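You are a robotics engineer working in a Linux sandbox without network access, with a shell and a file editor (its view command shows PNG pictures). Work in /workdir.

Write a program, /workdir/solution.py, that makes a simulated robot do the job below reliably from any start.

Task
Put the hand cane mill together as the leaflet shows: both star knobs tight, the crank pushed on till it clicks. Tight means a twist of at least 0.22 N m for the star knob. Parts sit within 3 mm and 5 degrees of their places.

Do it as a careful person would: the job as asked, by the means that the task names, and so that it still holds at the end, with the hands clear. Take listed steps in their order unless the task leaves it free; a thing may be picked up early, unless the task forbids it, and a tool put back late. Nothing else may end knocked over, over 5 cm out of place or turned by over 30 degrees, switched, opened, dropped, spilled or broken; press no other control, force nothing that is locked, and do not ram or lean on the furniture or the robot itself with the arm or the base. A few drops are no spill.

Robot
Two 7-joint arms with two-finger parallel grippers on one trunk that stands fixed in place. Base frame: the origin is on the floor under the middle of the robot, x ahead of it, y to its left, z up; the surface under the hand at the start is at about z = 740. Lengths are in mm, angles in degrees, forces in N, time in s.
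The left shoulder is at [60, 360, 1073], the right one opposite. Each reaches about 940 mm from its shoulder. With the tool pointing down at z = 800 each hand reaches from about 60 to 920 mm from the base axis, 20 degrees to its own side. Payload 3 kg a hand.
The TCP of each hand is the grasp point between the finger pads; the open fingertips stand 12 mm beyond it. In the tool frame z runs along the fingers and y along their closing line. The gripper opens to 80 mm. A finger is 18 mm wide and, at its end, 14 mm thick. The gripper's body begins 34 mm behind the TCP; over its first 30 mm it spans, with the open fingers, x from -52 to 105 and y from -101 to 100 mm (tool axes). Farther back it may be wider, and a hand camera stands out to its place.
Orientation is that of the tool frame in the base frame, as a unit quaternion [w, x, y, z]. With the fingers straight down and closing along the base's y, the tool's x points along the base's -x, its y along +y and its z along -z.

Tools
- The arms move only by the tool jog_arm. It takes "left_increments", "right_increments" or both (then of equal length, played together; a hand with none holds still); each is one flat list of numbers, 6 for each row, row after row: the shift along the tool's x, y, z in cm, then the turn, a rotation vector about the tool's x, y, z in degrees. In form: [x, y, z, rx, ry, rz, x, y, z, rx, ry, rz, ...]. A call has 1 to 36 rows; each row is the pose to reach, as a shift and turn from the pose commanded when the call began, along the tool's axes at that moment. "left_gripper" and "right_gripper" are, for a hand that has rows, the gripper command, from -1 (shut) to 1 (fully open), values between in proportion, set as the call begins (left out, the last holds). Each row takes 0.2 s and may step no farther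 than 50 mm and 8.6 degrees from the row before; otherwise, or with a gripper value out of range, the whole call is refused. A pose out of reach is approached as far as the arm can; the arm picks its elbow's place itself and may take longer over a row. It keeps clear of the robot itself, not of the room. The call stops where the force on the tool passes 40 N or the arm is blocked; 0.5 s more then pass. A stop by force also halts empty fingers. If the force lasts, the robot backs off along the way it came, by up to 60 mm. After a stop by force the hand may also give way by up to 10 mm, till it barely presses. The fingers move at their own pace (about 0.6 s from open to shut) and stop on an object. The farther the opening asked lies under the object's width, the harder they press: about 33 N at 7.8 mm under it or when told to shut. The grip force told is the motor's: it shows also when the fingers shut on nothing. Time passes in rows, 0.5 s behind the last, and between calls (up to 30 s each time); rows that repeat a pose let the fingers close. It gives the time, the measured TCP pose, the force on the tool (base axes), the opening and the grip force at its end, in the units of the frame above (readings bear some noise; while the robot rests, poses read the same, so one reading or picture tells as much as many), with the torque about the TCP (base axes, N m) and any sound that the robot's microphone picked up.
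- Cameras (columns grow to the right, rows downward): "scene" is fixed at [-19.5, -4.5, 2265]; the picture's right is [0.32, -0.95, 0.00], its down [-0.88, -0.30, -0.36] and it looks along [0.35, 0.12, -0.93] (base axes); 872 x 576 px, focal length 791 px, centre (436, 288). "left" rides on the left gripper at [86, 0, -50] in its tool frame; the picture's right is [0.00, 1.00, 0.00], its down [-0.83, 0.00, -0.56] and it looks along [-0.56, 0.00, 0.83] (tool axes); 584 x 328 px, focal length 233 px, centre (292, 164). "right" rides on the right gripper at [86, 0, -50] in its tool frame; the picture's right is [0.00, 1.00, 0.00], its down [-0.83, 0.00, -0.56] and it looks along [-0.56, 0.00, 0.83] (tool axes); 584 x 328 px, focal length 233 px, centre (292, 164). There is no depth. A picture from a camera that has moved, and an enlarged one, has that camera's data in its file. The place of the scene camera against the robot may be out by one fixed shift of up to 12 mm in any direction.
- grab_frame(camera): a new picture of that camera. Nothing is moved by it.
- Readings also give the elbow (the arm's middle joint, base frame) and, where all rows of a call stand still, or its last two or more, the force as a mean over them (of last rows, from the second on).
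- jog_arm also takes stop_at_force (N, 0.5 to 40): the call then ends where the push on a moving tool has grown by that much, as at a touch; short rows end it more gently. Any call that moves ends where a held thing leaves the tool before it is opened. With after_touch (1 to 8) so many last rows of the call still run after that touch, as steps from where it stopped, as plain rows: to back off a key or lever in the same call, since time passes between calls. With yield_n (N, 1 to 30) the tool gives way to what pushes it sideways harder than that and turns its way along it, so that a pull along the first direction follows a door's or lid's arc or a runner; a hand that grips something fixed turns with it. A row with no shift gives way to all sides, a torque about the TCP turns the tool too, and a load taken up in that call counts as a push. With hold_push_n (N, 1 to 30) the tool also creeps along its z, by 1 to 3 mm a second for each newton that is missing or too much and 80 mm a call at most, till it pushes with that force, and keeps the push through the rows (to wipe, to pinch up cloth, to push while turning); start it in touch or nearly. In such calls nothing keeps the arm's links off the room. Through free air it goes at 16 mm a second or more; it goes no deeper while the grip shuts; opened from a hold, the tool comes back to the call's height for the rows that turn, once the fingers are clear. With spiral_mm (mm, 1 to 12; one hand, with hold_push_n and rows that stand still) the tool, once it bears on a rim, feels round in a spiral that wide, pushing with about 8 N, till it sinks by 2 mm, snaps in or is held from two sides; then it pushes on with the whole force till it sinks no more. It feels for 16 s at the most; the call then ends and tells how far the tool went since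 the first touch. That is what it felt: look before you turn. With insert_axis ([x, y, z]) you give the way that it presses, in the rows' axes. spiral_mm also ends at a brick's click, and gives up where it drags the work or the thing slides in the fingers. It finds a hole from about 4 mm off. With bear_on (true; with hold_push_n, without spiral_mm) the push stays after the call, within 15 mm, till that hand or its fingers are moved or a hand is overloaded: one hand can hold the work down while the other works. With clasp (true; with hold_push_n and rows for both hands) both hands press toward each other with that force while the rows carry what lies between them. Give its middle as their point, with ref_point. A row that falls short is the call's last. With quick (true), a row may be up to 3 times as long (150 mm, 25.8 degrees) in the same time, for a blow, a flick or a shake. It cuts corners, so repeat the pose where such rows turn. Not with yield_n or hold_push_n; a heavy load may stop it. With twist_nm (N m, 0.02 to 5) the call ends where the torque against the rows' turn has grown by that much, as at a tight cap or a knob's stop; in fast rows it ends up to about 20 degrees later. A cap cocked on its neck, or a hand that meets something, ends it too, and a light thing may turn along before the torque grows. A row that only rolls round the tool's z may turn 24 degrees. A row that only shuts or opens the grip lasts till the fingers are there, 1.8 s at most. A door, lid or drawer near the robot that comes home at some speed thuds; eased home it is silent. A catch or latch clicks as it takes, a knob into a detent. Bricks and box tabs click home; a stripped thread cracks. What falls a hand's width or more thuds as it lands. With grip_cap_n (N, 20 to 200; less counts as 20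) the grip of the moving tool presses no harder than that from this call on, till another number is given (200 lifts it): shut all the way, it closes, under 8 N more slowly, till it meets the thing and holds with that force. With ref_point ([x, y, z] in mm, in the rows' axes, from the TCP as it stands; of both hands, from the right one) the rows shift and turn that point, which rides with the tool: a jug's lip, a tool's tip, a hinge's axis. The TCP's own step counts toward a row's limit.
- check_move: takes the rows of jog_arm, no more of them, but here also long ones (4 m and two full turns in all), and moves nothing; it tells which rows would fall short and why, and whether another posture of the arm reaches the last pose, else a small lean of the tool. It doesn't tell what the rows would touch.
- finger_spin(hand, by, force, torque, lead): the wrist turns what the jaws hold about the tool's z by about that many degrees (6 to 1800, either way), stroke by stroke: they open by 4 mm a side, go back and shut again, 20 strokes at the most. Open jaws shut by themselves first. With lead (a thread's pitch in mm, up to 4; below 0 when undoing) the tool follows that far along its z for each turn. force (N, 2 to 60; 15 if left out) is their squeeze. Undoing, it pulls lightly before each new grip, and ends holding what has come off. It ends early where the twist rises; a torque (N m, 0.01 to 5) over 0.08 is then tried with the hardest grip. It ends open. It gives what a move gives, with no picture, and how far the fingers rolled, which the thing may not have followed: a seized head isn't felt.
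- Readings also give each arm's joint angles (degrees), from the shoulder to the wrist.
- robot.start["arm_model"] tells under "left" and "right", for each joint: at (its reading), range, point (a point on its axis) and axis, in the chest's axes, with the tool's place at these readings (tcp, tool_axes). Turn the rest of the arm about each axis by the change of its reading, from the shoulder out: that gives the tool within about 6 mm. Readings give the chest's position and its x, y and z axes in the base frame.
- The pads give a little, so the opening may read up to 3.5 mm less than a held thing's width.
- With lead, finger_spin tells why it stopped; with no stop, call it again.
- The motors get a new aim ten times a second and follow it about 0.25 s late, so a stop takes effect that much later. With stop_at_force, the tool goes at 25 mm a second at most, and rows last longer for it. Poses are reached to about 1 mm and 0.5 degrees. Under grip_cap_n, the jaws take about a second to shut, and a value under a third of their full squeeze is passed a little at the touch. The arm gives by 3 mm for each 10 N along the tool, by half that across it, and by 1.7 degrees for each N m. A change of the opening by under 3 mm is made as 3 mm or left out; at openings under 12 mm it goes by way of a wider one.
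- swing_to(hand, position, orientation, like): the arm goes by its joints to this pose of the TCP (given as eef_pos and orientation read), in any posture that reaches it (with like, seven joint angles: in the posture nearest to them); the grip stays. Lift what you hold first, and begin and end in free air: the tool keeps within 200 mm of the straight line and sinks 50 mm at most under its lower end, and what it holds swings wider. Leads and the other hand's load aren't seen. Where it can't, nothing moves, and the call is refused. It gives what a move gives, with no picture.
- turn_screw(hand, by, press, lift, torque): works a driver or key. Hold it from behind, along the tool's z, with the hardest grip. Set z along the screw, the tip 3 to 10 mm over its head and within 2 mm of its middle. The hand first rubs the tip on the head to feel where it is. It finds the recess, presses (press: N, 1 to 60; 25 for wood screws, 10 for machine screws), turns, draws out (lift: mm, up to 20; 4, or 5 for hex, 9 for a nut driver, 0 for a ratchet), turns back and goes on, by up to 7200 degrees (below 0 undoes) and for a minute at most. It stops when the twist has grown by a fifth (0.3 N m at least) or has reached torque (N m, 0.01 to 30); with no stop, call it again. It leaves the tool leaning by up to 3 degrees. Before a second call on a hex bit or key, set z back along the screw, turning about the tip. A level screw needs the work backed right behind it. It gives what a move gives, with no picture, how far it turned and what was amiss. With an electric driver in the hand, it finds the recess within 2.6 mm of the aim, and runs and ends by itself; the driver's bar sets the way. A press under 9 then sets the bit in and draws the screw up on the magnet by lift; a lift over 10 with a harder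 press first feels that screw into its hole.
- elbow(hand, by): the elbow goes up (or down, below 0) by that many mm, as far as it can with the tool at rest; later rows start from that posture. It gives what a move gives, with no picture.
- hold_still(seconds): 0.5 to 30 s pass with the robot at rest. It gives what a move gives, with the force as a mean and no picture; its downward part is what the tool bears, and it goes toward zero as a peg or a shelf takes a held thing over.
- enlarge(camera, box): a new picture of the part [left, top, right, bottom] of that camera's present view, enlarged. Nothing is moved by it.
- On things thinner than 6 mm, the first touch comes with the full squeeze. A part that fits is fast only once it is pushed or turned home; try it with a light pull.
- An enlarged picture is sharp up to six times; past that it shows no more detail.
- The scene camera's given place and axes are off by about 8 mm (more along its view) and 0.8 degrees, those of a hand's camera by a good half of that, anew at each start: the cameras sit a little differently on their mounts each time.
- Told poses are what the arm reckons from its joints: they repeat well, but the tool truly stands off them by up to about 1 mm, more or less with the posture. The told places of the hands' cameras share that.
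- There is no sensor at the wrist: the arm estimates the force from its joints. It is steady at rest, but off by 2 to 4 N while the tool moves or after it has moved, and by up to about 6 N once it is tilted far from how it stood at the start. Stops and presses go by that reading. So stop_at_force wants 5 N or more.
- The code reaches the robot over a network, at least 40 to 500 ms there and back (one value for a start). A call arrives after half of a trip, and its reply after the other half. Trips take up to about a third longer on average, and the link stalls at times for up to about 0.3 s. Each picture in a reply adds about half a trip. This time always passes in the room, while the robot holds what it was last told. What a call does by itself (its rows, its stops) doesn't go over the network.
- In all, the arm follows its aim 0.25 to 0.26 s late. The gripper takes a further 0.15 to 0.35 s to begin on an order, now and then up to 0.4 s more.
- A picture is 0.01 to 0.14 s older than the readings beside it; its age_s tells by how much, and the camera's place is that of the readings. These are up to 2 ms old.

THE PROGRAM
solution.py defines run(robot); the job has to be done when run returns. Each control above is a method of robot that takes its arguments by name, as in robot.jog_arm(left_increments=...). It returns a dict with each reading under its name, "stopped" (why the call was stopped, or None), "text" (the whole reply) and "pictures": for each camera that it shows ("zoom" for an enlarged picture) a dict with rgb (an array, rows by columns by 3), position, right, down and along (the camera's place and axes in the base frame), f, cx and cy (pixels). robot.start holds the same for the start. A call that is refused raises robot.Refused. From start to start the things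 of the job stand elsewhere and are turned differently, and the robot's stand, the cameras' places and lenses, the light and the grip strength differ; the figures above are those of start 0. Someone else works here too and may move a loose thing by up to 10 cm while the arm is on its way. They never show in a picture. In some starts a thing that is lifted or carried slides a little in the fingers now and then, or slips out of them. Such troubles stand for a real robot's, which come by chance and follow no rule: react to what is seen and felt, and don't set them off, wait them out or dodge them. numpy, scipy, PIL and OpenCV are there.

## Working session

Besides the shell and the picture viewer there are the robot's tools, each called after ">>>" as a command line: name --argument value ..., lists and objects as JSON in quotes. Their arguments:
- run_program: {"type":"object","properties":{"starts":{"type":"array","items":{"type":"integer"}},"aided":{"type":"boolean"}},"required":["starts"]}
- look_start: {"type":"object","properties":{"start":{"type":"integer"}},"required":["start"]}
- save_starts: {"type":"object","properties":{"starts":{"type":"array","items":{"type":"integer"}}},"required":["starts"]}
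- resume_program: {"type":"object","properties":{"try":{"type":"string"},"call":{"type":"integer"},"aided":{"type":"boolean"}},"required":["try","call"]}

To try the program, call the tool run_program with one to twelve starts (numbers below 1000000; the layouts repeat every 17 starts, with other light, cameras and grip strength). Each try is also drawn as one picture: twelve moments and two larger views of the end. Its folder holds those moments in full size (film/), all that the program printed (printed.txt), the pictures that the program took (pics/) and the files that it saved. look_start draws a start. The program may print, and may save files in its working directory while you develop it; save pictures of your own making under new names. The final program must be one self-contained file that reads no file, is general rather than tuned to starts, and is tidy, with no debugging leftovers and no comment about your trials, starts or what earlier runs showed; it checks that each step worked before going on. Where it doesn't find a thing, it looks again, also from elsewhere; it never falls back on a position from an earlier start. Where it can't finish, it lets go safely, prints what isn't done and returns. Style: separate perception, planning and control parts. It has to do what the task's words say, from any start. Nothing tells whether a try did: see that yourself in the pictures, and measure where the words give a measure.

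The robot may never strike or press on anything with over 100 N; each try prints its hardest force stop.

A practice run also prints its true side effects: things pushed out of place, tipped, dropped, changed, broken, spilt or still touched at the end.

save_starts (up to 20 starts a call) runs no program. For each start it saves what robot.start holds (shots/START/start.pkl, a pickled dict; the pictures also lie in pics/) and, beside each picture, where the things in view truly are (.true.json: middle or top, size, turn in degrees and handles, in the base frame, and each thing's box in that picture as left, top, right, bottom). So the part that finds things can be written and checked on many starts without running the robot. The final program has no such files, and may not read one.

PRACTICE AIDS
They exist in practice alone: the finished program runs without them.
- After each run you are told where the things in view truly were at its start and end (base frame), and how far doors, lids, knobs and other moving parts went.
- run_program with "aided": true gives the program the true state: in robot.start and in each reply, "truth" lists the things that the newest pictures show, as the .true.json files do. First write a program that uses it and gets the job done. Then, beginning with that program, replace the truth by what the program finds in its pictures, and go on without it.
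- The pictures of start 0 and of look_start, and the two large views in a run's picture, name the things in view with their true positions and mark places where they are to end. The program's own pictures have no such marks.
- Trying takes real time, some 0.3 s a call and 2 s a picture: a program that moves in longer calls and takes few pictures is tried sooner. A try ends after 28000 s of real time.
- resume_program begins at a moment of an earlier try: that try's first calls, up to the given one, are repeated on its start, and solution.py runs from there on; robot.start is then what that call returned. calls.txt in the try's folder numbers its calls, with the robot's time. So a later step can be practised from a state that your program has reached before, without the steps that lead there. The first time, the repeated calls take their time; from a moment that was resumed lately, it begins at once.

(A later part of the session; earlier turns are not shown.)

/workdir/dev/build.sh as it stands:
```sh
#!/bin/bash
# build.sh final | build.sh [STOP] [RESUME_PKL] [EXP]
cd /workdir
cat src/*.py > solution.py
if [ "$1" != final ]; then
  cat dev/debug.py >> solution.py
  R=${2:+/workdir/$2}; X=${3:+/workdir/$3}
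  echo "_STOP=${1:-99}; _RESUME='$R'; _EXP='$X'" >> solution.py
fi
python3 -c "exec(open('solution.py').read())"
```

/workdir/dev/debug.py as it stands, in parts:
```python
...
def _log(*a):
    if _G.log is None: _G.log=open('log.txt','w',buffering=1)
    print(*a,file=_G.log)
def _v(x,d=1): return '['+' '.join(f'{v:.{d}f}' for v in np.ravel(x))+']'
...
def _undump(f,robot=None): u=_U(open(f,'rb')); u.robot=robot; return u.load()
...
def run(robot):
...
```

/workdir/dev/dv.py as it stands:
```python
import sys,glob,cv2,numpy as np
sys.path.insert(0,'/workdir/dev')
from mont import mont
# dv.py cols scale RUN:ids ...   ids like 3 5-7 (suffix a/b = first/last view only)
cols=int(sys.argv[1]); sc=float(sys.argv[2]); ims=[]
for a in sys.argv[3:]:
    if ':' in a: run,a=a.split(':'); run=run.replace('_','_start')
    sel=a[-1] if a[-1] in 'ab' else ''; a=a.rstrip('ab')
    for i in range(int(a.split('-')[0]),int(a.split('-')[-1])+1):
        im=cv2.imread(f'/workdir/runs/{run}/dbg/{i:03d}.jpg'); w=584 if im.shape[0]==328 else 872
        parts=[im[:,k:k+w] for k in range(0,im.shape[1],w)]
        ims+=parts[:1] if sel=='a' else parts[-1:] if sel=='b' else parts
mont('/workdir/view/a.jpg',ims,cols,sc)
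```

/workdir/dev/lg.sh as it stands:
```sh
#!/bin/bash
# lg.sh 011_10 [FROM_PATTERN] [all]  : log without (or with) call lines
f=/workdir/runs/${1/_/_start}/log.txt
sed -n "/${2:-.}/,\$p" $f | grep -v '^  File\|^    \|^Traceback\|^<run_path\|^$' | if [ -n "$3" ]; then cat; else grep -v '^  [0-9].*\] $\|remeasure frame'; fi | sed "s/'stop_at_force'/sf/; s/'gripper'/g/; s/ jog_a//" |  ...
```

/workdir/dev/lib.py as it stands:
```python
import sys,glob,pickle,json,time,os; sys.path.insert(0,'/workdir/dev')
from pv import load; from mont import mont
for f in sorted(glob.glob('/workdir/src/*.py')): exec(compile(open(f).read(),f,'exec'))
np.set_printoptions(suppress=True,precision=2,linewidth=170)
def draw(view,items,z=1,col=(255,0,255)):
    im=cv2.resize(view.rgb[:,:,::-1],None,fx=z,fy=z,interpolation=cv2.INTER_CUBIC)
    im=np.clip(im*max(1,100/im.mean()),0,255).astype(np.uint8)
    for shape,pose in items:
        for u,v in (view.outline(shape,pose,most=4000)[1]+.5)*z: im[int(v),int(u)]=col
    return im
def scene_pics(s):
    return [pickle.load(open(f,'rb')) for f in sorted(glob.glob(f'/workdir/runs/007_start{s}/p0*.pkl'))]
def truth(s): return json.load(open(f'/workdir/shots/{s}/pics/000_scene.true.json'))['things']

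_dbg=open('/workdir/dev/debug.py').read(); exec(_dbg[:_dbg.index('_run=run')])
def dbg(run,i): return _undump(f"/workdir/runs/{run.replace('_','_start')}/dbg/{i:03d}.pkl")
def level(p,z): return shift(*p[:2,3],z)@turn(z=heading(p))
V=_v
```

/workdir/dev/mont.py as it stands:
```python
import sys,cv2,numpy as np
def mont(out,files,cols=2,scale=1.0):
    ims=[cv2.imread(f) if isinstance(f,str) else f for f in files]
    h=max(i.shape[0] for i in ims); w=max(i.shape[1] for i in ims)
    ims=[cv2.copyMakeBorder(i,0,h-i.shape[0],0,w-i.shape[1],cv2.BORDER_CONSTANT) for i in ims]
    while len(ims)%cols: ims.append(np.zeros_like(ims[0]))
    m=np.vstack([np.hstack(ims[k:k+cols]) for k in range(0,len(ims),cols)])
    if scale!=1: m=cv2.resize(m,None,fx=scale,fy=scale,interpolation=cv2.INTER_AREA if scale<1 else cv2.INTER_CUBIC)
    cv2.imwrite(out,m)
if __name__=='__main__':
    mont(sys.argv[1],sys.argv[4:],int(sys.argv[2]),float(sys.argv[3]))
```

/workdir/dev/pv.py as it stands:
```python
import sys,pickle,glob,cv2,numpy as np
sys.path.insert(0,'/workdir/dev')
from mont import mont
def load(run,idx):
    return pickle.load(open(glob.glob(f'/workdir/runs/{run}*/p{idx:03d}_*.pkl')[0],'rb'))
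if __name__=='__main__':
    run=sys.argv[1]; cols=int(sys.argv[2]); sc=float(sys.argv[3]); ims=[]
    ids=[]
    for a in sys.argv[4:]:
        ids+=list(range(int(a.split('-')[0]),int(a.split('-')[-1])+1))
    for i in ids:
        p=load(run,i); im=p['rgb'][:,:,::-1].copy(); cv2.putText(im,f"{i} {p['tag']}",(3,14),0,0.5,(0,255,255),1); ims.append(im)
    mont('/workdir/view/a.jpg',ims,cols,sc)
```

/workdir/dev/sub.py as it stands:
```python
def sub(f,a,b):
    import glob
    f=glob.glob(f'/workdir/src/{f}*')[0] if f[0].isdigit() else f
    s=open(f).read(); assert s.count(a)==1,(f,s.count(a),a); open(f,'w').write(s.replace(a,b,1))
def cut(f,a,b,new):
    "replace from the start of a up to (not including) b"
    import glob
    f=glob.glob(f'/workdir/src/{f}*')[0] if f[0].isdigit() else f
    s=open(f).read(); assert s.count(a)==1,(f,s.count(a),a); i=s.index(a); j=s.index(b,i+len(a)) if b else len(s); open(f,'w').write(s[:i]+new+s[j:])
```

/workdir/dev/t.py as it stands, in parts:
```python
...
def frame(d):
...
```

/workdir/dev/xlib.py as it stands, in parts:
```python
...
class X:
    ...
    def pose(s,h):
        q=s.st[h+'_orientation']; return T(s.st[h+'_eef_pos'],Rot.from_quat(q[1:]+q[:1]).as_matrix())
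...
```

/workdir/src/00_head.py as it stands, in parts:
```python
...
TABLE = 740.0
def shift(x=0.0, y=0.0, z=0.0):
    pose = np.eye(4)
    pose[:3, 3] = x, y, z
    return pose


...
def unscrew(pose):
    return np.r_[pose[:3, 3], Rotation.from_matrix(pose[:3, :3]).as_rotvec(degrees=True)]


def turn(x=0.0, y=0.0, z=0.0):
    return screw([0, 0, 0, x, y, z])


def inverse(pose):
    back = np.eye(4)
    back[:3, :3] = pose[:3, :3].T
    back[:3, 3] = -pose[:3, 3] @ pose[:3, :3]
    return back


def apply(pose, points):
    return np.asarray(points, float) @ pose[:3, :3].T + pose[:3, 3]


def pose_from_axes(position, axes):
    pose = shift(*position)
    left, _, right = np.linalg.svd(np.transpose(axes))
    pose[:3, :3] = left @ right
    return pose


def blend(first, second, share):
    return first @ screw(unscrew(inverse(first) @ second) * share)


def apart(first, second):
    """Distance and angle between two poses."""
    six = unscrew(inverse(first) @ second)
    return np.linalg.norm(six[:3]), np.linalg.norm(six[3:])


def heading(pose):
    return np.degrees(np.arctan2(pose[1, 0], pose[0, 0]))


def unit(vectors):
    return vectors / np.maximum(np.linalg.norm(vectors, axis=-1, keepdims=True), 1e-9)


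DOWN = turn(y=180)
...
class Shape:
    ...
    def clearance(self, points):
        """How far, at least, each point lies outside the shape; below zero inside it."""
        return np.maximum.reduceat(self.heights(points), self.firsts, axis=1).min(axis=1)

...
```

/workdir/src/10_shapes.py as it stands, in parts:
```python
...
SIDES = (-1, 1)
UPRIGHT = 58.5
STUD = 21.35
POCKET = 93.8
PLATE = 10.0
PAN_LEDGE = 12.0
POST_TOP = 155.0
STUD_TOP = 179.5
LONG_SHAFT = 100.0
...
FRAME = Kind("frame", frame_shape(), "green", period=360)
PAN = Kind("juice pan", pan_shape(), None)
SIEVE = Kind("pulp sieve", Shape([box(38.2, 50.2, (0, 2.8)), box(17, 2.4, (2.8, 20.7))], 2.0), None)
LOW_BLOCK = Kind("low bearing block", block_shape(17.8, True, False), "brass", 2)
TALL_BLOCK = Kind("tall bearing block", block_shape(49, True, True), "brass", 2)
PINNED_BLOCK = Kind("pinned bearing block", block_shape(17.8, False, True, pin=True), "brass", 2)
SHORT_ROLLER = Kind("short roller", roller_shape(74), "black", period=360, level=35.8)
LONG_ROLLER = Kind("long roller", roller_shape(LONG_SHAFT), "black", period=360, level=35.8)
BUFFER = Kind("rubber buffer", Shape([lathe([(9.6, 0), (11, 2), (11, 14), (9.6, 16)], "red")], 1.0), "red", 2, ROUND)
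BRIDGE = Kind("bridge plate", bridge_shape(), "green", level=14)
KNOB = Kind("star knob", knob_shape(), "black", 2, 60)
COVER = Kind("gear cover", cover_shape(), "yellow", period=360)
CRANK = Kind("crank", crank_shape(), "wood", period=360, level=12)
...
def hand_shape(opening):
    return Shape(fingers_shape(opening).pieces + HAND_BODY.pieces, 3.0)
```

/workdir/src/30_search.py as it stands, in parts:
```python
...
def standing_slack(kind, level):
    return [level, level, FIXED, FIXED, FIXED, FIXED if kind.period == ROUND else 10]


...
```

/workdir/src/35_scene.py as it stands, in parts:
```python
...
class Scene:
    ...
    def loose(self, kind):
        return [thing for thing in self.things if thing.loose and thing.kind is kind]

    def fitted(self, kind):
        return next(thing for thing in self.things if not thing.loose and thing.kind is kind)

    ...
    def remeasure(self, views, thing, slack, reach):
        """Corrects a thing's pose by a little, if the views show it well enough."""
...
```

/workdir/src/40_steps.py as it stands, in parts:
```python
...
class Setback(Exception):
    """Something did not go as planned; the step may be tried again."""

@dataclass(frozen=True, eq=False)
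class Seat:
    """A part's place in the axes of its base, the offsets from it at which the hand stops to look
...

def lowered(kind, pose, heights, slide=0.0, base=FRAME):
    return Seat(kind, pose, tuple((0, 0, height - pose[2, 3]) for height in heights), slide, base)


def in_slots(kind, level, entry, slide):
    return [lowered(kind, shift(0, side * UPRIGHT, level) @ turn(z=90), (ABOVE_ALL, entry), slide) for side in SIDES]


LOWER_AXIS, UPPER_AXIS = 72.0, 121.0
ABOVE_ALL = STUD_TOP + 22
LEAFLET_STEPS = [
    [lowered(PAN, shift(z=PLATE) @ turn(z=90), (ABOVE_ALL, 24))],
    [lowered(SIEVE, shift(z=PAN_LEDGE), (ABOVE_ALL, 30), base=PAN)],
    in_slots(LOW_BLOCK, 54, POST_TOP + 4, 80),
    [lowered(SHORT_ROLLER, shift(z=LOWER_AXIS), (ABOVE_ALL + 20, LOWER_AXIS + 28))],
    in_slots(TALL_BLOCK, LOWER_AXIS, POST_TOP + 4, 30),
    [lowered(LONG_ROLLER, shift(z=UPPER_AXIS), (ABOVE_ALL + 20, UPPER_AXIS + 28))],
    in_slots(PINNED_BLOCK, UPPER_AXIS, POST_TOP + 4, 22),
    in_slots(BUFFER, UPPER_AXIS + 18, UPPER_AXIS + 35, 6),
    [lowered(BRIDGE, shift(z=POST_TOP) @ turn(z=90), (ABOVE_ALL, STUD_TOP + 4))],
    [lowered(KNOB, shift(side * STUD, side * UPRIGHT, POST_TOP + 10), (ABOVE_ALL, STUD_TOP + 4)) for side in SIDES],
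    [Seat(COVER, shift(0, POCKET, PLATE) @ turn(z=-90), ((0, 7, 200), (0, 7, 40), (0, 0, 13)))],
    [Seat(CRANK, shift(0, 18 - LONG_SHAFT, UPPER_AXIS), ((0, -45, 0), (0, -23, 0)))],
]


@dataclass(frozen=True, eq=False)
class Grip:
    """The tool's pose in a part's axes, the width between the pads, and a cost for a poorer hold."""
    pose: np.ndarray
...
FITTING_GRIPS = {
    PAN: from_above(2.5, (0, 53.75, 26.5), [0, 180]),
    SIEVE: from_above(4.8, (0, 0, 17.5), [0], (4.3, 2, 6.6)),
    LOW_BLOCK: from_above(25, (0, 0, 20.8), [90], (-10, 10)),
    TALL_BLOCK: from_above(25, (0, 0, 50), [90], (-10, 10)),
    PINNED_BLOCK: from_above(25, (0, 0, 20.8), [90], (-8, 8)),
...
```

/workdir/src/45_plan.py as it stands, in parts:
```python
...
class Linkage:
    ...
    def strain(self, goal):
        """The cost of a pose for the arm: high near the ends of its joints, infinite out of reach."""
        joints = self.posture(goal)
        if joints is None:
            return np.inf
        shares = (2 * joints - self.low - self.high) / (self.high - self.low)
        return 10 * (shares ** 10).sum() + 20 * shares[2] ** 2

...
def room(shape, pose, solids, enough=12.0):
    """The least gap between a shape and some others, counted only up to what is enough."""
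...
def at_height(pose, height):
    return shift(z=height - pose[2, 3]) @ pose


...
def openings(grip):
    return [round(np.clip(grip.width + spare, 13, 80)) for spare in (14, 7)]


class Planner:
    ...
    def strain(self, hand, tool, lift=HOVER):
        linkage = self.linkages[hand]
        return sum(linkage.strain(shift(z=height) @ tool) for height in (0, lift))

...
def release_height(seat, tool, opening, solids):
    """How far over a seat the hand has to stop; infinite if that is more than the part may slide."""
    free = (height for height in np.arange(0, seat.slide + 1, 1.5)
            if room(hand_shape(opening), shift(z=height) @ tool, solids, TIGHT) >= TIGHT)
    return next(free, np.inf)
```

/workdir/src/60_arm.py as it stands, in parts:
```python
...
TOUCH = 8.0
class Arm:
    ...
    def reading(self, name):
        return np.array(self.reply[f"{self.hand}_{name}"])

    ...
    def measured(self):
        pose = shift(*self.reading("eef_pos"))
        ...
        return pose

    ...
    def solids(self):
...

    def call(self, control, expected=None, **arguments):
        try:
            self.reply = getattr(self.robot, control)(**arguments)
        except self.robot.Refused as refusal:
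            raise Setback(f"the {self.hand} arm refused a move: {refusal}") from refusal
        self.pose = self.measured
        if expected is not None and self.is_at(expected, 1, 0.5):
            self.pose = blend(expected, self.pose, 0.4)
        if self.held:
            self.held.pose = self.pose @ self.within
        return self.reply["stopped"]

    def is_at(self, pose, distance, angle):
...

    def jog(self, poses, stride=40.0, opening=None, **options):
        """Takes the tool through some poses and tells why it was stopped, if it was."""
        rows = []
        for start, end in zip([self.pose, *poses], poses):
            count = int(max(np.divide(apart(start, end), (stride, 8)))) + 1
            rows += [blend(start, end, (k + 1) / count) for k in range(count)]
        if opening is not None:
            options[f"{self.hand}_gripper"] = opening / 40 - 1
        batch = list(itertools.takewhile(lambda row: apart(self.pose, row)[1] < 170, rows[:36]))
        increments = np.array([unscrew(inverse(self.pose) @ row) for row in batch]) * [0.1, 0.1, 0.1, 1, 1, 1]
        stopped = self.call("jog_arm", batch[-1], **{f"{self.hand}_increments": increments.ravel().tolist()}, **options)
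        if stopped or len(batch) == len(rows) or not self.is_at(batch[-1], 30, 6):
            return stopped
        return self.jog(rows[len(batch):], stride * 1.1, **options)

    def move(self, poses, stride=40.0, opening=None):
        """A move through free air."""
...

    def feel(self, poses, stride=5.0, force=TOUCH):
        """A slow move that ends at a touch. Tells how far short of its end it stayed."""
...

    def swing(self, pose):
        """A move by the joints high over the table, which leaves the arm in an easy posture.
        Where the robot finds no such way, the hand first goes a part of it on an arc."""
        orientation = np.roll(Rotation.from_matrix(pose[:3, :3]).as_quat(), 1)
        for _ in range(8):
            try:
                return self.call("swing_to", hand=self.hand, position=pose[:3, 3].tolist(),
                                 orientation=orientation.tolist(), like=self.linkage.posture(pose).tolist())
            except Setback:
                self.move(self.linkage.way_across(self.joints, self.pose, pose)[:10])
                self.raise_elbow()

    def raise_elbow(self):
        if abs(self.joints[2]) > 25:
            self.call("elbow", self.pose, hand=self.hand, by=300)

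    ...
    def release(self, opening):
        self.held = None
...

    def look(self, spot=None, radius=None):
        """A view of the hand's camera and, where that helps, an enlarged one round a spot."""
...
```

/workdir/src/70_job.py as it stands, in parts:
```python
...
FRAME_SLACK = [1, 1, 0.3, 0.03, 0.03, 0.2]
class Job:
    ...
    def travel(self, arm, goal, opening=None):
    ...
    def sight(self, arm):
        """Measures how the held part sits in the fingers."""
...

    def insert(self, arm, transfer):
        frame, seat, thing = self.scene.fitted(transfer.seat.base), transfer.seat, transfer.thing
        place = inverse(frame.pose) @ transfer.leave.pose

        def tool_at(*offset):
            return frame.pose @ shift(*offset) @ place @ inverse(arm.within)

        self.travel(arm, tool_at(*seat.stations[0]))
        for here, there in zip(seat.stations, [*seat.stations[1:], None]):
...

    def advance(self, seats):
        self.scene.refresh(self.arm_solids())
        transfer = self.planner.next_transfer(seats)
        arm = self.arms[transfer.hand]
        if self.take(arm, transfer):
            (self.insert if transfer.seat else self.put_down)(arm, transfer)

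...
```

```bash
cd /workdir && W=600 dev/lg.sh 018_7
```

```text
==== STEP 7 rubber buffer call 289 t 0
PLAN rubber buffer right seat from [801 -199] to [579 -8 879] cost 2+0 w 22 lean 0
inspect rubber  0.80 [-4.3 -1.8 -0.0 -0.0 0.0 -0.0] truth-est [0.4 -0.2 0.2] tilt 0 <1>
held rubber 0.49 [-0.4 -0.1 -0.1 0.0 0.4 -0.0] truth-est [0.5 -0.5 -0.4] tilt 0 <2>
held rubber 0.50 [-0.2 0.3 0.1 -0.1 0.0 0.0] truth-est [0.6 -0.3 0.1] tilt 1 <3>
remeasure rubber False 0.72 [0.0 0.0 0.0 0.0 -0.0 -0.0] truth-est [-0.3 -1.2 -0.0] tilt 0 <4>
PLAN rubber buffer left seat from [498 -180] to [575 110 879] cost 2+0 w 22 lean 0
inspect rubber  0.76 [2.4 2.0 -0.0 -0.0 0.0 -0.0] truth-est [-0.3 0.2 0.2] tilt 0 <5>
held rubber 0.45 [-2.6 -0.1 1.7 0.0 1.0 -0.0] truth-est [-2.8 0.7 1.9] tilt 0 <6>
held rubber 0.41 [-0.0 -0.0 -0.1 0.0 -0.0 0.0] truth-est [-2.1 1.1 1.5] tilt 1 <7>
remeasure rubber True 0.34 [-1.5 0.3 0.2 0.2 -0.3 0.0] truth-est [0.3 0.5 -0.2] tilt 0 <8>
==== STEP 8 bridge plate call 328 t 587.0
PLAN bridge plate left seat from [738 0] to [577 50 895] cost 4+0 w 58 lean 0
inspect bridge  0.63 [2.9 1.3 -0.0 0.0 -0.0 0.1] truth-est [-0.3 -0.5 0.2] tilt 0 <9>
held bridge 0.69 [-0.2 -0.1 0.0 0.1 -0.1 -0.2] truth-est [0.5 0.0 -0.2] tilt 1 <10>
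held bridge 0.69 [-0.0 0.0 -0.0 0.0 0.0 -0.0] truth-est [0.3 -0.2 -0.4] tilt 0 <11>
remeasure bridge True 0.65 [-0.0 0.8 0.3 -0.0 0.1 -0.2] truth-est [0.2 -0.7 0.6] tilt 0 <12>
==== STEP 9 star knob call 342 t 610.5
PLAN star knob left seat from [486 -302] to [596 110 905] cost 3+0 w 32.5 lean 0
inspect star k  0.67 [-2.8 3.2 -0.0 -0.0 0.0 0.2] truth-est [0.2 -0.3 0.2] tilt 0 <13>
held star k 0.59 [-0.3 -0.0 -0.4 -0.1 0.3 0.0] truth-est [-0.3 0.0 0.2] tilt 0 <14>
held star k 0.60 [0.1 -0.2 0.1 -0.0 0.1 -0.0] truth-est [0.1 0.2 0.3] tilt 0 <15>
  356 632s l n12 {sf: 6} [596.1 110.3 936.3] F [0 1 1] M [0.06 0.11 0.04] w 33.3 q [15 17 10 117 -4 46 -60] ## {'stopped': "stopped in row 9 (left hand): the force on the tool changed by as much as was asked; the commanded pose now lies on the row's line, as far along as the tool got", 'stopped in row 9 (left hand)': "the force on the tool changed by as much as was asked; the commanded pose now lies on the row's line, as far along as the tool got"}
  357 700s l finge n0 {'by': 1800, 'force': 15, 'torque': 0.3, 'lead': 1.25} [596.4 109.7 932.7] F [1 2 -1] M [-0.26 0.03 0.04] w 51.7 q [-17 24 44 117 -22 48 -208] ## {'fingers rolled': 1060.0, 'strokes': 7}
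  TEXT ['fingers rolled: 1060.0', 'strokes: 7']
  358 767s l finge n0 {'by': 1800, 'force': 15, 'torque': 0.3, 'lead': 1.25} [596.3 110.0 929.0] F [-2 -1 -1] M [0.27 -0.01 0.06] w 52.0 q [-18 24 46 117 -23 48 -208] ## {'fingers rolled': 900.0, 'strokes': 6}
  TEXT ['fingers rolled: 900.0', 'strokes: 6']
  359 805s l finge n0 {'by': 1800, 'force': 15, 'torque': 0.3, 'lead': 1.25} [596.3 109.9 928.6] F [-0 1 0] M [-0.03 -0.15 -0.12] w 52.7 q [11 18 15 118 -6 45 -17] ## {'stopped': 'the twist at the wrist rose to the torque asked for', 'fingers rolled': 215.0, 'strokes': 4}
  TEXT ['fingers rolled: 215.0', 'strokes: 4', 'stopped: the twist at the wrist rose to the torque asked for']
remeasure star k True 0.36 [-0.4 -0.3 0.9 -0.0 -0.0 -0.3] truth-est [-0.4 -0.3 0.6] tilt 0 <16>
PLAN star knob right seat from [663 -51] to [558 -8 905] cost 3+0 w 32.5 lean 0
inspect star k  0.62 [-1.6 -2.6 -0.0 -0.0 -0.0 0.5] truth-est [0.1 0.7 0.2] tilt 0 <17>
held star k 0.62 [0.1 0.0 -0.1 -0.1 0.0 -0.0] truth-est [0.5 -0.3 0.2] tilt 0 <18>
held star k 0.63 [-0.0 0.0 -0.1 -0.0 0.0 -0.0] truth-est [-0.2 0.1 -0.0] tilt 0 <19>
  380 835s r n12 {sf: 6} [559.4 -5.9 942.9] F [-0 -1 0] M [-0.12 -0.11 -0.12] w 33.3 q [38 19 -2 112 1 48 -57] ## {'stopped': "stopped in row 4 (right hand): the force on the tool changed by as much as was asked; the commanded pose now lies on the row's line, as far along as the tool got", 'stopped in row 4 (right hand)': "the force on the tool changed by as much as was asked; the commanded pose now lies on the row's line, as far along as the tool got"}
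  381 861s r finge n0 {'by': 1800, 'force': 15, 'torque': 0.3, 'lead': 1.25} [560.8 -6.2 941.6] F [1 -1 -0] M [0.21 0.00 0.16] w 0.0 q [44 20 -9 112 3 49 -48] ## {'stopped': 'the grip shut on nothing', 'heard': 'thud, thud, thud', 'fingers rolled': 190.0, 'strokes': 2}
  TEXT ['heard: thud, thud, thud', 'fingers rolled: 190.0', 'strokes: 2', 'stopped: the grip shut on nothing']
remeasure star k False 0.56 [0.0 0.0 0.0 0.0 0.0 -0.0] truth-est [36.0 115.8 6.0] tilt 0 <20>
==== STEP 10 gear cover call 385 t 863.0
!! SETBACK no hand can get at the gear cover
!! SETBACK no hand can get at the gear cover
!! SETBACK no hand can get at the gear cover
!! SETBACK no hand can get at the gear cover
!! SETBACK no hand can get at the gear cover
!! SETBACK no hand can get at the gear cover
!! SETBACK no hand can get at the gear cover
!! SETBACK no hand can get at the gear cover
!! SETBACK no hand can get at the gear cover
!! SETBACK no hand can get at the gear cover
==== STEP 11 crank call 397 t 870.0
!! SETBACK no hand can get at the crank
!! SETBACK no hand can get at the crank
!! SETBACK no hand can get at the crank
!! SETBACK no hand can get at the crank
!! SETBACK no hand can get at the crank
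!! SETBACK no hand can get at the crank
!! SETBACK no hand can get at the crank
!! SETBACK no hand can get at the crank
!! SETBACK no hand can get at the crank
!! SETBACK no hand can get at the crank
```

```bash
cd /workdir
dev/lg.sh 018_7 'STEP 9' all | grep '^  3[5-8]\|frame' | cut -c1-120; dev/lg.sh 018_7 . all | grep 'cap' | head -1; python3 dev/dv.py 3 0.9 018_7:6b 15b 19b
```

```text
  350 627s l n20  [596.3 109.9 965.7] F [0 -0 -0] M [-0.06 0.18 -0.16] w 33.3 q [15 15 10 116 -4 50 -60] 
remeasure frame True 0.27 [-0.2 -0.2 0.1 0.0 0.0 -0.1]  
  353 629s l n3 {sf: 8.0} [595.8 110.4 947.0] F [0 1 -0] M [-0.06 -0.15 -0.14] w 33.3 q [15 16 10 117 -4 47 -61] 
remeasure frame True 0.45 [0.1 0.7 0.1 -0.0 -0.0 -0.1]  
  356 632s l n12 {sf: 6} [596.1 110.3 936.3] F [0 1 1] M [0.06 0.11 0.04] w 33.3 q [15 17 10 117 -4 46 -60] ## {'stopped
  357 700s l finge n0 {'by': 1800, 'force': 15, 'torque': 0.3, 'lead': 1.25} [596.4 109.7 932.7] F [1 2 -1] M [-0.26 0.0
  358 767s l finge n0 {'by': 1800, 'force': 15, 'torque': 0.3, 'lead': 1.25} [596.3 110.0 929.0] F [-2 -1 -1] M [0.27 -0
  359 805s l finge n0 {'by': 1800, 'force': 15, 'torque': 0.3, 'lead': 1.25} [596.3 109.9 928.6] F [-0 1 0] M [-0.03 -0.
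  360 806s l n1 {g: 0.0} [596.3 109.9 928.6] F [-1 1 -0] M [-0.05 -0.15 -0.12] w 39.8 q [11 18 15 118 -6 45 -17] 
  361 808s l n3  [595.6 110.4 961.0] F [-0 -0 -1] M [0.19 -0.15 -0.16] w 39.8 q [10 15 15 116 -5 49 -18] 
  365 810s l n8  [567.5 122.5 1080.0] F [0 2 1] M [0.03 0.37 -0.08] w 39.8 q [9 2 16 115 -1 63 -21] 
  366 814s l swing n0  [98.9 689.9 1133.0] F [1 1 -1] M [0.20 0.00 -0.19] w 39.8 q [-81 -42 -2 147 -1 74 -22] 
  367 817s r swing n0  [558.3 -104.0 1080.2] F [1 -0 -1] M [0.01 -0.01 0.00] w 29.2 q [21 2 7 115 -0 63 -122] 
  368 821s r n13 {g: 0.15} [664.3 -52.4 829.5] F [1 -1 -0] M [0.15 -0.07 -0.18] w 46.2 q [25 40 2 97 -2 43 -120] 
  371 825s r n15 {sf: 8.0} [663.8 -53.0 763.3] F [1 0 -1] M [0.02 -0.09 -0.01] w 46.2 q [26 48 1 95 -2 38 -121] 
  372 826s r n1 {'grip_cap_n': 200, g: -1.0} [663.8 -53.0 763.4] F [0 0 -1] M [0.01 -0.12 -0.01] w 33.3 q [26 48 1 95 -2
  373 828s r n5  [663.7 -54.0 828.4] F [0 0 -1] M [-0.09 -0.10 -0.14] w 33.3 q [25 40 2 97 -2 43 -121] 
  374 832s r n15  [558.4 -7.6 964.6] F [1 -0 -1] M [-0.09 -0.07 0.13] w 33.3 q [38 17 -2 112 1 51 -58] 
remeasure frame True 0.57 [0.3 0.1 0.0 -0.0 0.0 0.0]  
  377 834s r n3 {sf: 8.0} [558.0 -6.7 944.5] F [2 -1 -1] M [-0.02 0.01 -0.04] w 33.3 q [38 19 -2 113 1 48 -57] 
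remeasure frame True 0.28 [0.6 -0.3 -0.0 0.0 -0.0 0.0]  
  380 835s r n12 {sf: 6} [559.4 -5.9 942.9] F [-0 -1 0] M [-0.12 -0.11 -0.12] w 33.3 q [38 19 -2 112 1 48 -57] ## {'stop
  381 861s r finge n0 {'by': 1800, 'force': 15, 'torque': 0.3, 'lead': 1.25} [560.8 -6.2 941.6] F [1 -1 -0] M [0.21 0.00
  382 862s r n1 {g: 0.0} [560.8 -6.2 941.6] F [1 -1 -0] M [0.19 0.01 0.16] w 40.1 q [44 20 -9 112 3 49 -48] 
  383 863s r n2  [560.5 -6.5 960.9] F [2 1 -2] M [-0.15 0.01 -0.03] w 40.1 q [44 18 -9 111 3 51 -48] 
  387 866s r n8  [517.6 -37.0 1079.6] F [0 1 -0] M [0.00 -0.09 -0.02] w 40.1 q [43 2 -8 115 0 63 -47] 
  388 870s r swing n0  [99.7 -689.8 1133.1] F [1 0 -1] M [0.01 -0.07 -0.14] w 40.1 q [-80 -42 -2 147 -1 74 -22] 
  295 534s r n1 {'grip_cap_n': 20, g: -1.0} [802.4 -204.5 757.8] F [0 -1 -1] M [-0.01 0.04 -0.02] w 17.7 q [16 64 -6 66 7 51 -82] 
```

View /workdir/view/a.jpg

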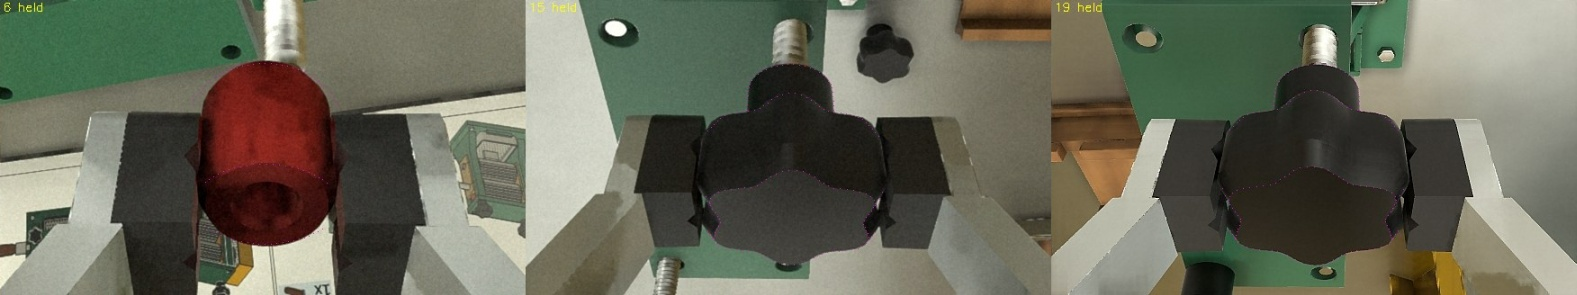

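```bash
cd /workdir && cat > dev/x1.py <<'E'
arm=job.arms['right']; arm.reply=robot.start; arm.pose=arm.measured
goal=shift(558.3,-8.0,946)@turn(z=heading(arm.pose@turn(z=90))-90)@DOWN
def err(g): return _v(np.r_[arm.measured[:3,3]-g[:3,3],unscrew(inverse(g)@arm.measured)[3:]])
def go(ps,stride=10,**k):
    arm.pose=arm.measured; s=arm.jog(ps,stride,**k); return err(ps[-1])
g=shift(z=40)@goal
_log('@ up',go([shift(z=20)@g]))
for k in range(4): _log('@ reapproach',go([shift(z=8)@g,g],5))
for k in range(4):
    g=shift(z=-3)@g; arm.pose=arm.measured; arm.jog([shift(z=-3)@arm.pose],2,stop_at_force=8); _log('@ open loop',err(g))
g=shift(1,1,0)@g
for k in range(4): _log('@ in place',go([g,g]))
for k in range(3):
    g=shift(z=-3)@g; arm.pose=arm.measured; arm.jog([shift(z=-3)@arm.pose],2,stop_at_force=8); _log('@ open loop',err(g))
g=shift(-1,-1,0)@g
for k in range(5):
    g=shift(z=-3)@g; _log('@ stepwise',go([g],2,stop_at_force=8))
g=shift(1.8,1.8,0)@goal
go([g]); go([shift(z=-6)@g],2,stop_at_force=6)
arm.jog([arm.pose]*3,hold_push_n=8,spiral_mm=4)
_log('@ spiral',err(goal),{k:v for k,v in arm.reply.items() if not k.startswith(('left_','right_','chest','text','truth','pictures'))},arm.reading('force'))
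E
bash dev/build.sh 99 runs/018_start7/state09_c342.pkl dev/x1.py
```

```text
(no output)
```

>>> resume_program --try "018_start7" --call 377 --aided true

```text
start 7: the program ran to its end; ended at 862 s after 24 calls; force stops 0; side effects: mill knob is still touched; picture: runs/019_start7/film.png
truly, at the start (base frame, mm): juice pan middle [439.0, 226.0, 752.0], turned 17.0 degrees; pulp sieve middle [685.0, 520.0, 750.0], turned -71.0 degrees; low bearing block middle [505.0, -106.0, 749.0], turned 118.0 degrees; tall bearing block middle [634.0, -236.0, 764.0], turned 61.0 degrees; pinned bearing block middle [535.0, -452.0, 755.0], turned -138.0 degrees; rubber buffer middle [803.0, -204.0, 748.0], turned 17.0 degrees; low bearing block middle [773.0, -128.0, 749.0], turned -68.0 degrees; tall bearing block middle [625.0, -120.0, 764.0], turned -142.0 degrees; pinned bearing block middle [800.0, 49.0, 755.0], turned 168.0 degrees; rubber buffer middle [498.0, -183.0, 748.0], turned -122.0 degrees; short roller middle [639.0, 290.0, 776.0], turned 6.0 degrees; long roller middle [724.0, 285.0, 776.0], turned 6.0 degrees; bridge plate middle [739.0, -3.0, 759.0], turned -88.0 degrees; gear cover middle [697.0, 119.0, 811.0], turned -14.0 degrees; star knob middle [664.0, -53.0, 754.0], turned -121.0 degrees; star knob middle [487.0, -307.0, 754.0], turned 146.0 degrees
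truly, at the end (base frame, mm): juice pan middle [578.0, 49.0, 762.0], turned 92.0 degrees; pulp sieve middle [578.0, 49.0, 772.0], turned -88.0 degrees; low bearing block middle [580.0, -7.0, 803.0], turned -88.0 degrees; tall bearing block middle [579.0, -7.0, 836.0], turned 91.0 degrees; pinned bearing block middle [579.0, -7.0, 876.0], turned -88.0 degrees; rubber buffer middle [579.0, -8.0, 887.0], turned -55.0 degrees; tall bearing block middle [575.0, 110.0, 836.0], turned -88.0 degrees; short roller middle [577.0, 61.0, 812.0], turned 2.0 degrees; long roller middle [577.0, 48.0, 861.0], turned 2.0 degrees; bridge plate middle [578.0, 50.0, 901.0], turned -88.0 degrees; gear cover middle [450.0, 449.0, 811.0], turned -30.0 degrees; star knob middle [558.0, -8.0, 927.0], turned -178.0 degrees; star knob middle [596.0, 110.0, 920.0], turned 179.0 degrees; crank middle [804.0, -302.0, 753.0], turned 10.0 degrees; plate rest middle [739.0, -3.0, 747.0], turned -88.0 degrees; roller rest middle [682.0, 283.0, 759.0], turned -84.0 degrees
filled 13 cpu 1 wall 33 rss 98
```

```bash
cd /workdir && grep '^@' runs/019_start7/log.txt; dev/lg.sh 019_7 . all | grep '^  3' | tail -2
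```

```text
@ up [0.2 -0.3 0.0 0.1 0.2 0.0]
@ reapproach [0.2 0.1 -0.2 -0.2 -0.4 0.0]
@ reapproach [0.1 0.3 -0.2 0.2 0.2 0.0]
@ reapproach [-0.3 -0.7 0.0 0.2 0.2 0.0]
@ reapproach [0.0 -0.1 0.6 -0.2 -0.4 0.0]
@ open loop [0.1 -0.1 0.5 -0.2 -0.4 0.0]
@ open loop [0.2 0.0 0.8 -0.2 -0.4 0.0]
@ open loop [0.2 -0.2 0.2 -0.2 -0.4 0.0]
@ open loop [0.3 -0.2 0.7 -0.2 -0.4 0.0]
@ in place [-0.3 -0.1 -0.5 0.1 0.2 0.0]
@ in place [-0.1 1.0 -0.6 0.1 0.2 0.0]
@ in place [0.0 -0.2 0.7 -0.2 -0.4 0.0]
@ in place [-0.1 -0.1 0.6 0.1 0.2 0.0]
@ open loop [0.2 0.0 -0.4 0.1 0.2 0.0]
@ open loop [0.2 0.1 0.1 0.1 0.2 0.0]
@ open loop [0.2 -0.1 0.0 0.1 0.2 0.0]
@ stepwise [0.1 0.2 0.7 0.1 0.2 0.0]
@ stepwise [-0.2 -0.3 -0.9 0.3 -0.3 0.0]
@ stepwise [0.0 -0.1 -0.1 -0.1 0.1 0.0]
@ stepwise [-0.1 0.0 0.2 -0.1 0.1 0.0]
@ stepwise [-0.1 -0.2 -0.2 -0.2 0.1 0.0]
@ spiral [-0.2 0.5 -9.6 -0.0 0.2 0.2] {'stopped': 'stopped in row 3 (right hand): it sank and bears again, or is held from two sides; the commanded pose is now the measured one', 'time': 862.3, "right joints allow a turn about the tool's z of": [180.0, -190.0], 'the right tool went since the first touch': [-2.8, -2.0, -6.5], 'stopped in row 3 (right hand)': 'it sank and bears again, or is held from two sides; the commanded pose is now the measured one'} [ 1.4 -0.2  1.7]
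  365 857s r n4 {sf: 6} [560.7 -5.6 943.0] F [0 0 -1] M [0.03 -0.10 -0.03] w 33.3 q [27 20 9 112 -5 48 -54] ## {'stopped': "stopped in row 4 (right hand): the force on th
  366 862s r n3 {'hold_push_n': 8, 'spiral_mm': 4} [558.1 -7.5 936.4] F [1 -0 2] M [0.02 0.01 -0.18] w 33.3 q [26 20 9 113 -4 48 -54] ## {'stopped': 'stopped in row 3 (ri
```

```bash
cd /workdir; export OMP_NUM_THREADS=1 OPENBLAS_NUM_THREADS=1; PYTHONPATH=dev python3 - <<'E'
from lib import *
import lib
job=lib._undump(glob.glob('runs/018_start7/state10*')[0]); sc=job.scene; pl=job.planner
for K,seat in((COVER,LEAFLET_STEPS[10][0]),(CRANK,LEAFLET_STEPS[11][0])):
    th=sc.loose(K)[0]; g=FITTING_GRIPS[K][0]; tool=sc.frame.pose@seat.pose@g.pose
    print(K.name,V(unscrew(th.pose)),[(h,pl.strain(h,tool,seat.stations[0][2]),pl.strain(h,th.pose@g.pose)) for h in pl.linkages])
    print([(t.kind.name,round(r,1)) for t in sc.things if t is not th and (r:=room(hand_shape(openings(g)[1]),tool,[t.solid]))<12])
E
```

```text
Traceback (most recent call last):
  File "<stdin>", line 1, in <module>
  File "/workdir/dev/lib.py", line 2, in <module>
    from pv import load; from mont import mont
    ^^^^^^^^^^^^^^^^^^^
  File "/workdir/dev/pv.py", line 1, in <module>
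    import sys,pickle,glob,cv2,numpy as np
ModuleNotFoundError: No module named 'cv2'
```

```bash
cd /workdir && cat > dev/py <<'E'
#!/bin/bash
cd /workdir; OMP_NUM_THREADS=1 OPENBLAS_NUM_THREADS=1 PYTHONPATH=/workdir/dev:$PYTHONPATH exec python3 "$@"
E
chmod +x dev/py; dev/py - <<'E'
from lib import *
import lib
job=lib._undump(glob.glob('runs/018_start7/state10*')[0]); sc=job.scene; pl=job.planner
for K,seat in((COVER,LEAFLET_STEPS[10][0]),(CRANK,LEAFLET_STEPS[11][0])):
    th=sc.loose(K)[0]; g=FITTING_GRIPS[K][0]; tool=sc.frame.pose@seat.pose@g.pose
    print(K.name,V(unscrew(th.pose)),[(h,pl.strain(h,tool,seat.stations[0][2]),pl.strain(h,th.pose@g.pose)) for h in pl.linkages])
    print([(t.kind.name,round(r,1)) for t in sc.things if t is not th and (r:=room(hand_shape(openings(g)[1]),tool,[t.solid]))<12])
E
ls runs/004_start1/p00[0-4]*; dev/py dev/pv.py 004 2 1 1
```

```text
gear cover [450.2 450.2 739.1 0.1 0.0 -30.1] [('left', np.float64(0.0023667997130214606), np.float64(1.857083353887151)), ('right', inf, inf)]
[('frame', 5.6), ('star knob', -1.0)]
crank [747.5 -258.0 751.8 -0.0 0.0 11.0] [('left', np.float64(0.004418403179944208), inf), ('right', np.float64(1.396022530893552), np.float64(0.3012619157397395))]
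[('frame', -2.1), ('bridge plate', 5.2), ('star knob', 7.3), ('long roller', 8.2), ('tall bearing block', 0.4), ('pinned bearing block', 1.4)]
runs/004_start1/p000_hand.pkl
runs/004_start1/p001_own.pkl
runs/004_start1/p002_hand.pkl
runs/004_start1/p003_own.pkl
runs/004_start1/p004_hand.pkl
```

```bash
cd /workdir && dev/py - <<'E'
from lib import *
import lib
job=lib._undump(glob.glob('runs/018_start7/state10*')[0]); sc=job.scene; pl=job.planner
for K,seat in((COVER,LEAFLET_STEPS[10][0]),(CRANK,LEAFLET_STEPS[11][0])):
    g=FITTING_GRIPS[K][0]; tool=sc.frame.pose@seat.pose@g.pose; H=hand_shape(openings(g)[1])
    for t in sc.things:
        if t.loose: continue
        w=apply(inverse(tool)@t.pose,t.kind.shape.wires); c=H.clearance(w); i=c.argmin()
        if c[i]<3: print(K.name,t.kind.name,c[i].round(1),'tool',V(w[i]),'mill',V(apply(inverse(sc.frame.pose)@tool,w[i])))
print([(t.kind.name,V(unscrew(inverse(sc.frame.pose)@t.pose))) for t in sc.things if t.kind is KNOB])
E
ls view | head -30
```

```text
gear cover star knob -0.7 tool [-20.2 18.1 -36.8] mill [16.0 75.0 182.6]
crank tall bearing block 1.3 tool [9.9 17.0 10.3] mill [15.4 -68.6 115.1]
crank pinned bearing block 2.3 tool [11.1 17.0 7.5] mill [15.4 -68.7 117.9]
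[('star knob', '[19.1 56.4 160.4 -0.0 -0.0 180.0]'), ('star knob', '[-18.9 -54.0 156.2 0.0 -0.0 -0.0]')]
a.jpg
a.png
b.jpg
c.jpg
m0.jpg
m1.jpg
m2.jpg
m3.jpg
s0.jpg
s6.jpg
```

```bash
cd /workdir && dev/py - <<'E'
from sub import *
cut('00','def inverse(pose):','def apply(','''def inverse(pose):
    return np.linalg.inv(pose)


''')
sub('60','''    def call(self, control, expected=None, **arguments):''','''    def call(self, control, **arguments):''')
sub('60','''        if expected is not None and self.is_at(expected, 1, 0.5):
            self.pose = blend(expected, self.pose, 0.4)
''','')
sub('60','self.call("jog_arm", batch[-1], ','self.call("jog_arm", ')
sub('60','self.call("elbow", self.pose, ','self.call("elbow", ')
sub('60','    def swing(','''    def aim(self, pose, axis):
        """Brings the held part to a pose, most exactly across the axis along which it is to go on."""
        self.feel([pose @ inverse(self.within)] * 2)
        for _ in range(4):
            error = (pose - self.held.pose)[:3, 3]
            error -= axis * (error @ axis)
            if np.linalg.norm(error) < 0.45:
                return
            self.feel([shift(*error) @ self.pose])

    def slide(self, point, axis, stride, force=TOUCH):
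        """Moves the held part along an axis till it is level with a point. Tells how much of the way is left."""
        self.feel([shift(*axis * self.way_left(point, axis)) @ self.pose], stride, force)
        return self.way_left(point, axis)

    def way_left(self, point, axis):
        return (point - self.held.pose[:3, 3]) @ axis

    def spiral(self, axis, radius):
        """Feels round for the opening on whose rim the held part bears."""
        self.jog([self.pose] * 3, hold_push_n=TOUCH, spiral_mm=radius, insert_axis=(axis @ self.pose[:3, :3]).tolist())

    def swing(''')
cut('70','    def insert(','    def advance','''    def guide(self, arm, start, end):
        """Moves the held part straight from one pose to another, feeling for the way where it catches."""
        axis = unit((end - start)[:3, 3])
        arm.aim(start, axis)
        for radius in (3, 5, None):
            left = arm.slide(end[:3, 3], axis, 5 if apart(start, end)[0] > 30 else 2.5)
            if left < 3:
                return
            if radius:
                arm.spiral(axis, radius)
        raise Setback(f"the {arm.held.kind.name} stuck {left:.0f} mm short of where it was to go")

    def insert(self, arm, transfer):
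        base, seat, thing = self.scene.fitted(transfer.seat.base), transfer.seat, transfer.thing
        place = inverse(base.pose) @ transfer.leave.pose

        def part_at(offset=(0, 0, 0)):
            return base.pose @ shift(*offset) @ place

        self.travel(arm, part_at(seat.stations[0]) @ inverse(arm.within))
        for here, there in zip(seat.stations, seat.stations[1:]):
            self.scene.remeasure(self.sight(arm), base, FRAME_SLACK, 2)
            if there is seat.stations[-1] and seat.slide:
                height = release_height(seat, part_at() @ inverse(arm.within), transfer.leave.opening, self.scene.solids(thing))
                there = (0, 0, min(height, seat.slide) or -1)
            self.guide(arm, part_at(here), part_at(there))
        if thing.kind is KNOB:
            self.screw_on(arm)
        elif thing.kind is CRANK:
            self.push_on(arm, part_at())
        arm.release(transfer.leave.opening)
        thing.pose, thing.loose = part_at(), False
        arm.move([shift(z=5) @ arm.pose, at_height(arm.pose, TABLE + ABOVE_ALL + 20)], 15)
        views = arm.look(thing.middle, thing.kind.shape.radius + 8)
        self.scene.remeasure(views, thing, [1, 1, 3, 1, 1, 1], 3)
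        thing.pose = part_at()
        if thing.kind is PAN:
            self.scene.remeasure(views, thing, standing_slack(PAN, 2), 3)
        self.filled[seat] = thing

    def screw_on(self, arm):
        for _ in range(6):
            if arm.call("finger_spin", hand=arm.hand, by=1800, force=15, torque=0.3, lead=1.25):
                break

    def push_on(self, arm, home):
        for force in (8, 8, 8, 8, 8):
            arm.slide(apply(home, (0, 8, 0)), home[:3, 1], 1, force)
            if "click" in arm.reply.get("heard", ""):
                break

''')
cut('40','def lowered','@dataclass(frozen=True, eq=False)\nclass Grip','''def lowered(kind, pose, heights, slide=0.0, base=FRAME):
    return Seat(kind, pose, tuple((0, 0, height - pose[2, 3]) for height in heights), slide, base)


def in_slots(kind, level, entry, slide):
    return [lowered(kind, shift(0, side * UPRIGHT, level) @ turn(z=90), (ABOVE_ALL, entry, level - 1), slide) for side in SIDES]


LOWER_AXIS, UPPER_AXIS = 72.0, 121.0
ABOVE_ALL = STUD_TOP + 22
THREAD_TOP = 172.6
LEAFLET_STEPS = [
    [lowered(PAN, shift(z=PLATE) @ turn(z=90), (ABOVE_ALL, 24, PLATE - 1))],
    [lowered(SIEVE, shift(z=PAN_LEDGE), (ABOVE_ALL, 30, PAN_LEDGE - 1), base=PAN)],
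    in_slots(LOW_BLOCK, LOWER_AXIS - 18, POST_TOP + 4, 80),
    [lowered(SHORT_ROLLER, shift(z=LOWER_AXIS), (ABOVE_ALL + 20, LOWER_AXIS + 28, LOWER_AXIS - 1))],
    in_slots(TALL_BLOCK, LOWER_AXIS, POST_TOP + 4, 30),
    [lowered(LONG_ROLLER, shift(z=UPPER_AXIS), (ABOVE_ALL + 20, UPPER_AXIS + 28, UPPER_AXIS - 1))],
    in_slots(PINNED_BLOCK, UPPER_AXIS, POST_TOP + 4, 22),
    in_slots(BUFFER, UPPER_AXIS + 18, UPPER_AXIS + 35, 6),
    [lowered(BRIDGE, shift(z=POST_TOP) @ turn(z=90), (ABOVE_ALL, STUD_TOP + 4, POST_TOP - 1))],
    [lowered(KNOB, shift(side * STUD, side * UPRIGHT, POST_TOP + 10), (ABOVE_ALL, STUD_TOP + 4, THREAD_TOP - 1.5))
     for side in SIDES],
    [Seat(COVER, shift(0, POCKET, PLATE) @ turn(z=-90), ((0, 7, 200), (0, 7, 40), (0, 0, 13), (0, 0, -1)))],
    [Seat(CRANK, shift(0, 18 - LONG_SHAFT, UPPER_AXIS), ((0, -45, 0), (0, -23, 0), (0, -12, 0)))],
]


''')
E
cat > dev/x2.py <<'E'
sc=job.scene
for t in sc.things: t.pose=pose_from_axes(t.pose[:3,3],t.pose[:3,:3].T)
for se,t in job.filled.items():
    if se.base is FRAME: t.pose=sc.frame.pose@se.pose
job.prepare=lambda:None; job.run()
E
bash dev/build.sh 99 runs/018_start7/state09_c342.pkl dev/x2.py
```

```text
(no output)
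```

>>> resume_program --try "018_start7" --call 342 --aided true

```text
start 7: the program ran to its end; ended at 1107 s after 112 calls; force stops 0; side effects: none; picture: runs/020_start7/film.png
truly, at the start (base frame, mm): juice pan middle [439.0, 226.0, 752.0], turned 17.0 degrees; pulp sieve middle [685.0, 520.0, 750.0], turned -71.0 degrees; low bearing block middle [505.0, -106.0, 749.0], turned 118.0 degrees; tall bearing block middle [634.0, -236.0, 764.0], turned 61.0 degrees; pinned bearing block middle [535.0, -452.0, 755.0], turned -138.0 degrees; rubber buffer middle [803.0, -204.0, 748.0], turned 17.0 degrees; low bearing block middle [773.0, -128.0, 749.0], turned -68.0 degrees; tall bearing block middle [625.0, -120.0, 764.0], turned -142.0 degrees; pinned bearing block middle [800.0, 49.0, 755.0], turned 168.0 degrees; rubber buffer middle [498.0, -183.0, 748.0], turned -122.0 degrees; short roller middle [639.0, 290.0, 776.0], turned 6.0 degrees; long roller middle [724.0, 285.0, 776.0], turned 6.0 degrees; bridge plate middle [739.0, -3.0, 759.0], turned -88.0 degrees; gear cover middle [697.0, 119.0, 811.0], turned -14.0 degrees; star knob middle [664.0, -53.0, 754.0], turned -121.0 degrees; star knob middle [487.0, -307.0, 754.0], turned 146.0 degrees
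truly, at the end (base frame, mm): juice pan middle [578.0, 49.0, 762.0], turned 92.0 degrees; pulp sieve middle [578.0, 49.0, 772.0], turned -88.0 degrees; tall bearing block middle [575.0, 110.0, 836.0], turned -88.0 degrees; pinned bearing block middle [574.0, 110.0, 876.0], turned -88.0 degrees; rubber buffer middle [574.0, 110.0, 887.0], turned -15.0 degrees; short roller middle [577.0, 61.0, 812.0], turned 2.0 degrees; long roller middle [577.0, 51.0, 861.0], turned 2.0 degrees; bridge plate middle [578.0, 50.0, 901.0], turned -88.0 degrees; gear cover middle [574.0, 143.0, 821.0], turned -88.0 degrees; star knob middle [558.0, -8.0, 920.0], turned 176.0 degrees; star knob middle [596.0, 110.0, 920.0], turned 180.0 degrees; crank middle [551.0, -55.0, 753.0], turned -46.0 degrees; plate rest middle [739.0, -3.0, 747.0], turned -88.0 degrees; roller rest middle [682.0, 283.0, 759.0], turned -84.0 degrees; cane mill leaflet middle [936.0, 91.0, 873.0], turned -90.0 degrees
EXC Setback("the place is out of the arm's reach")
filled 17 cpu 6 wall 550 rss 158
```

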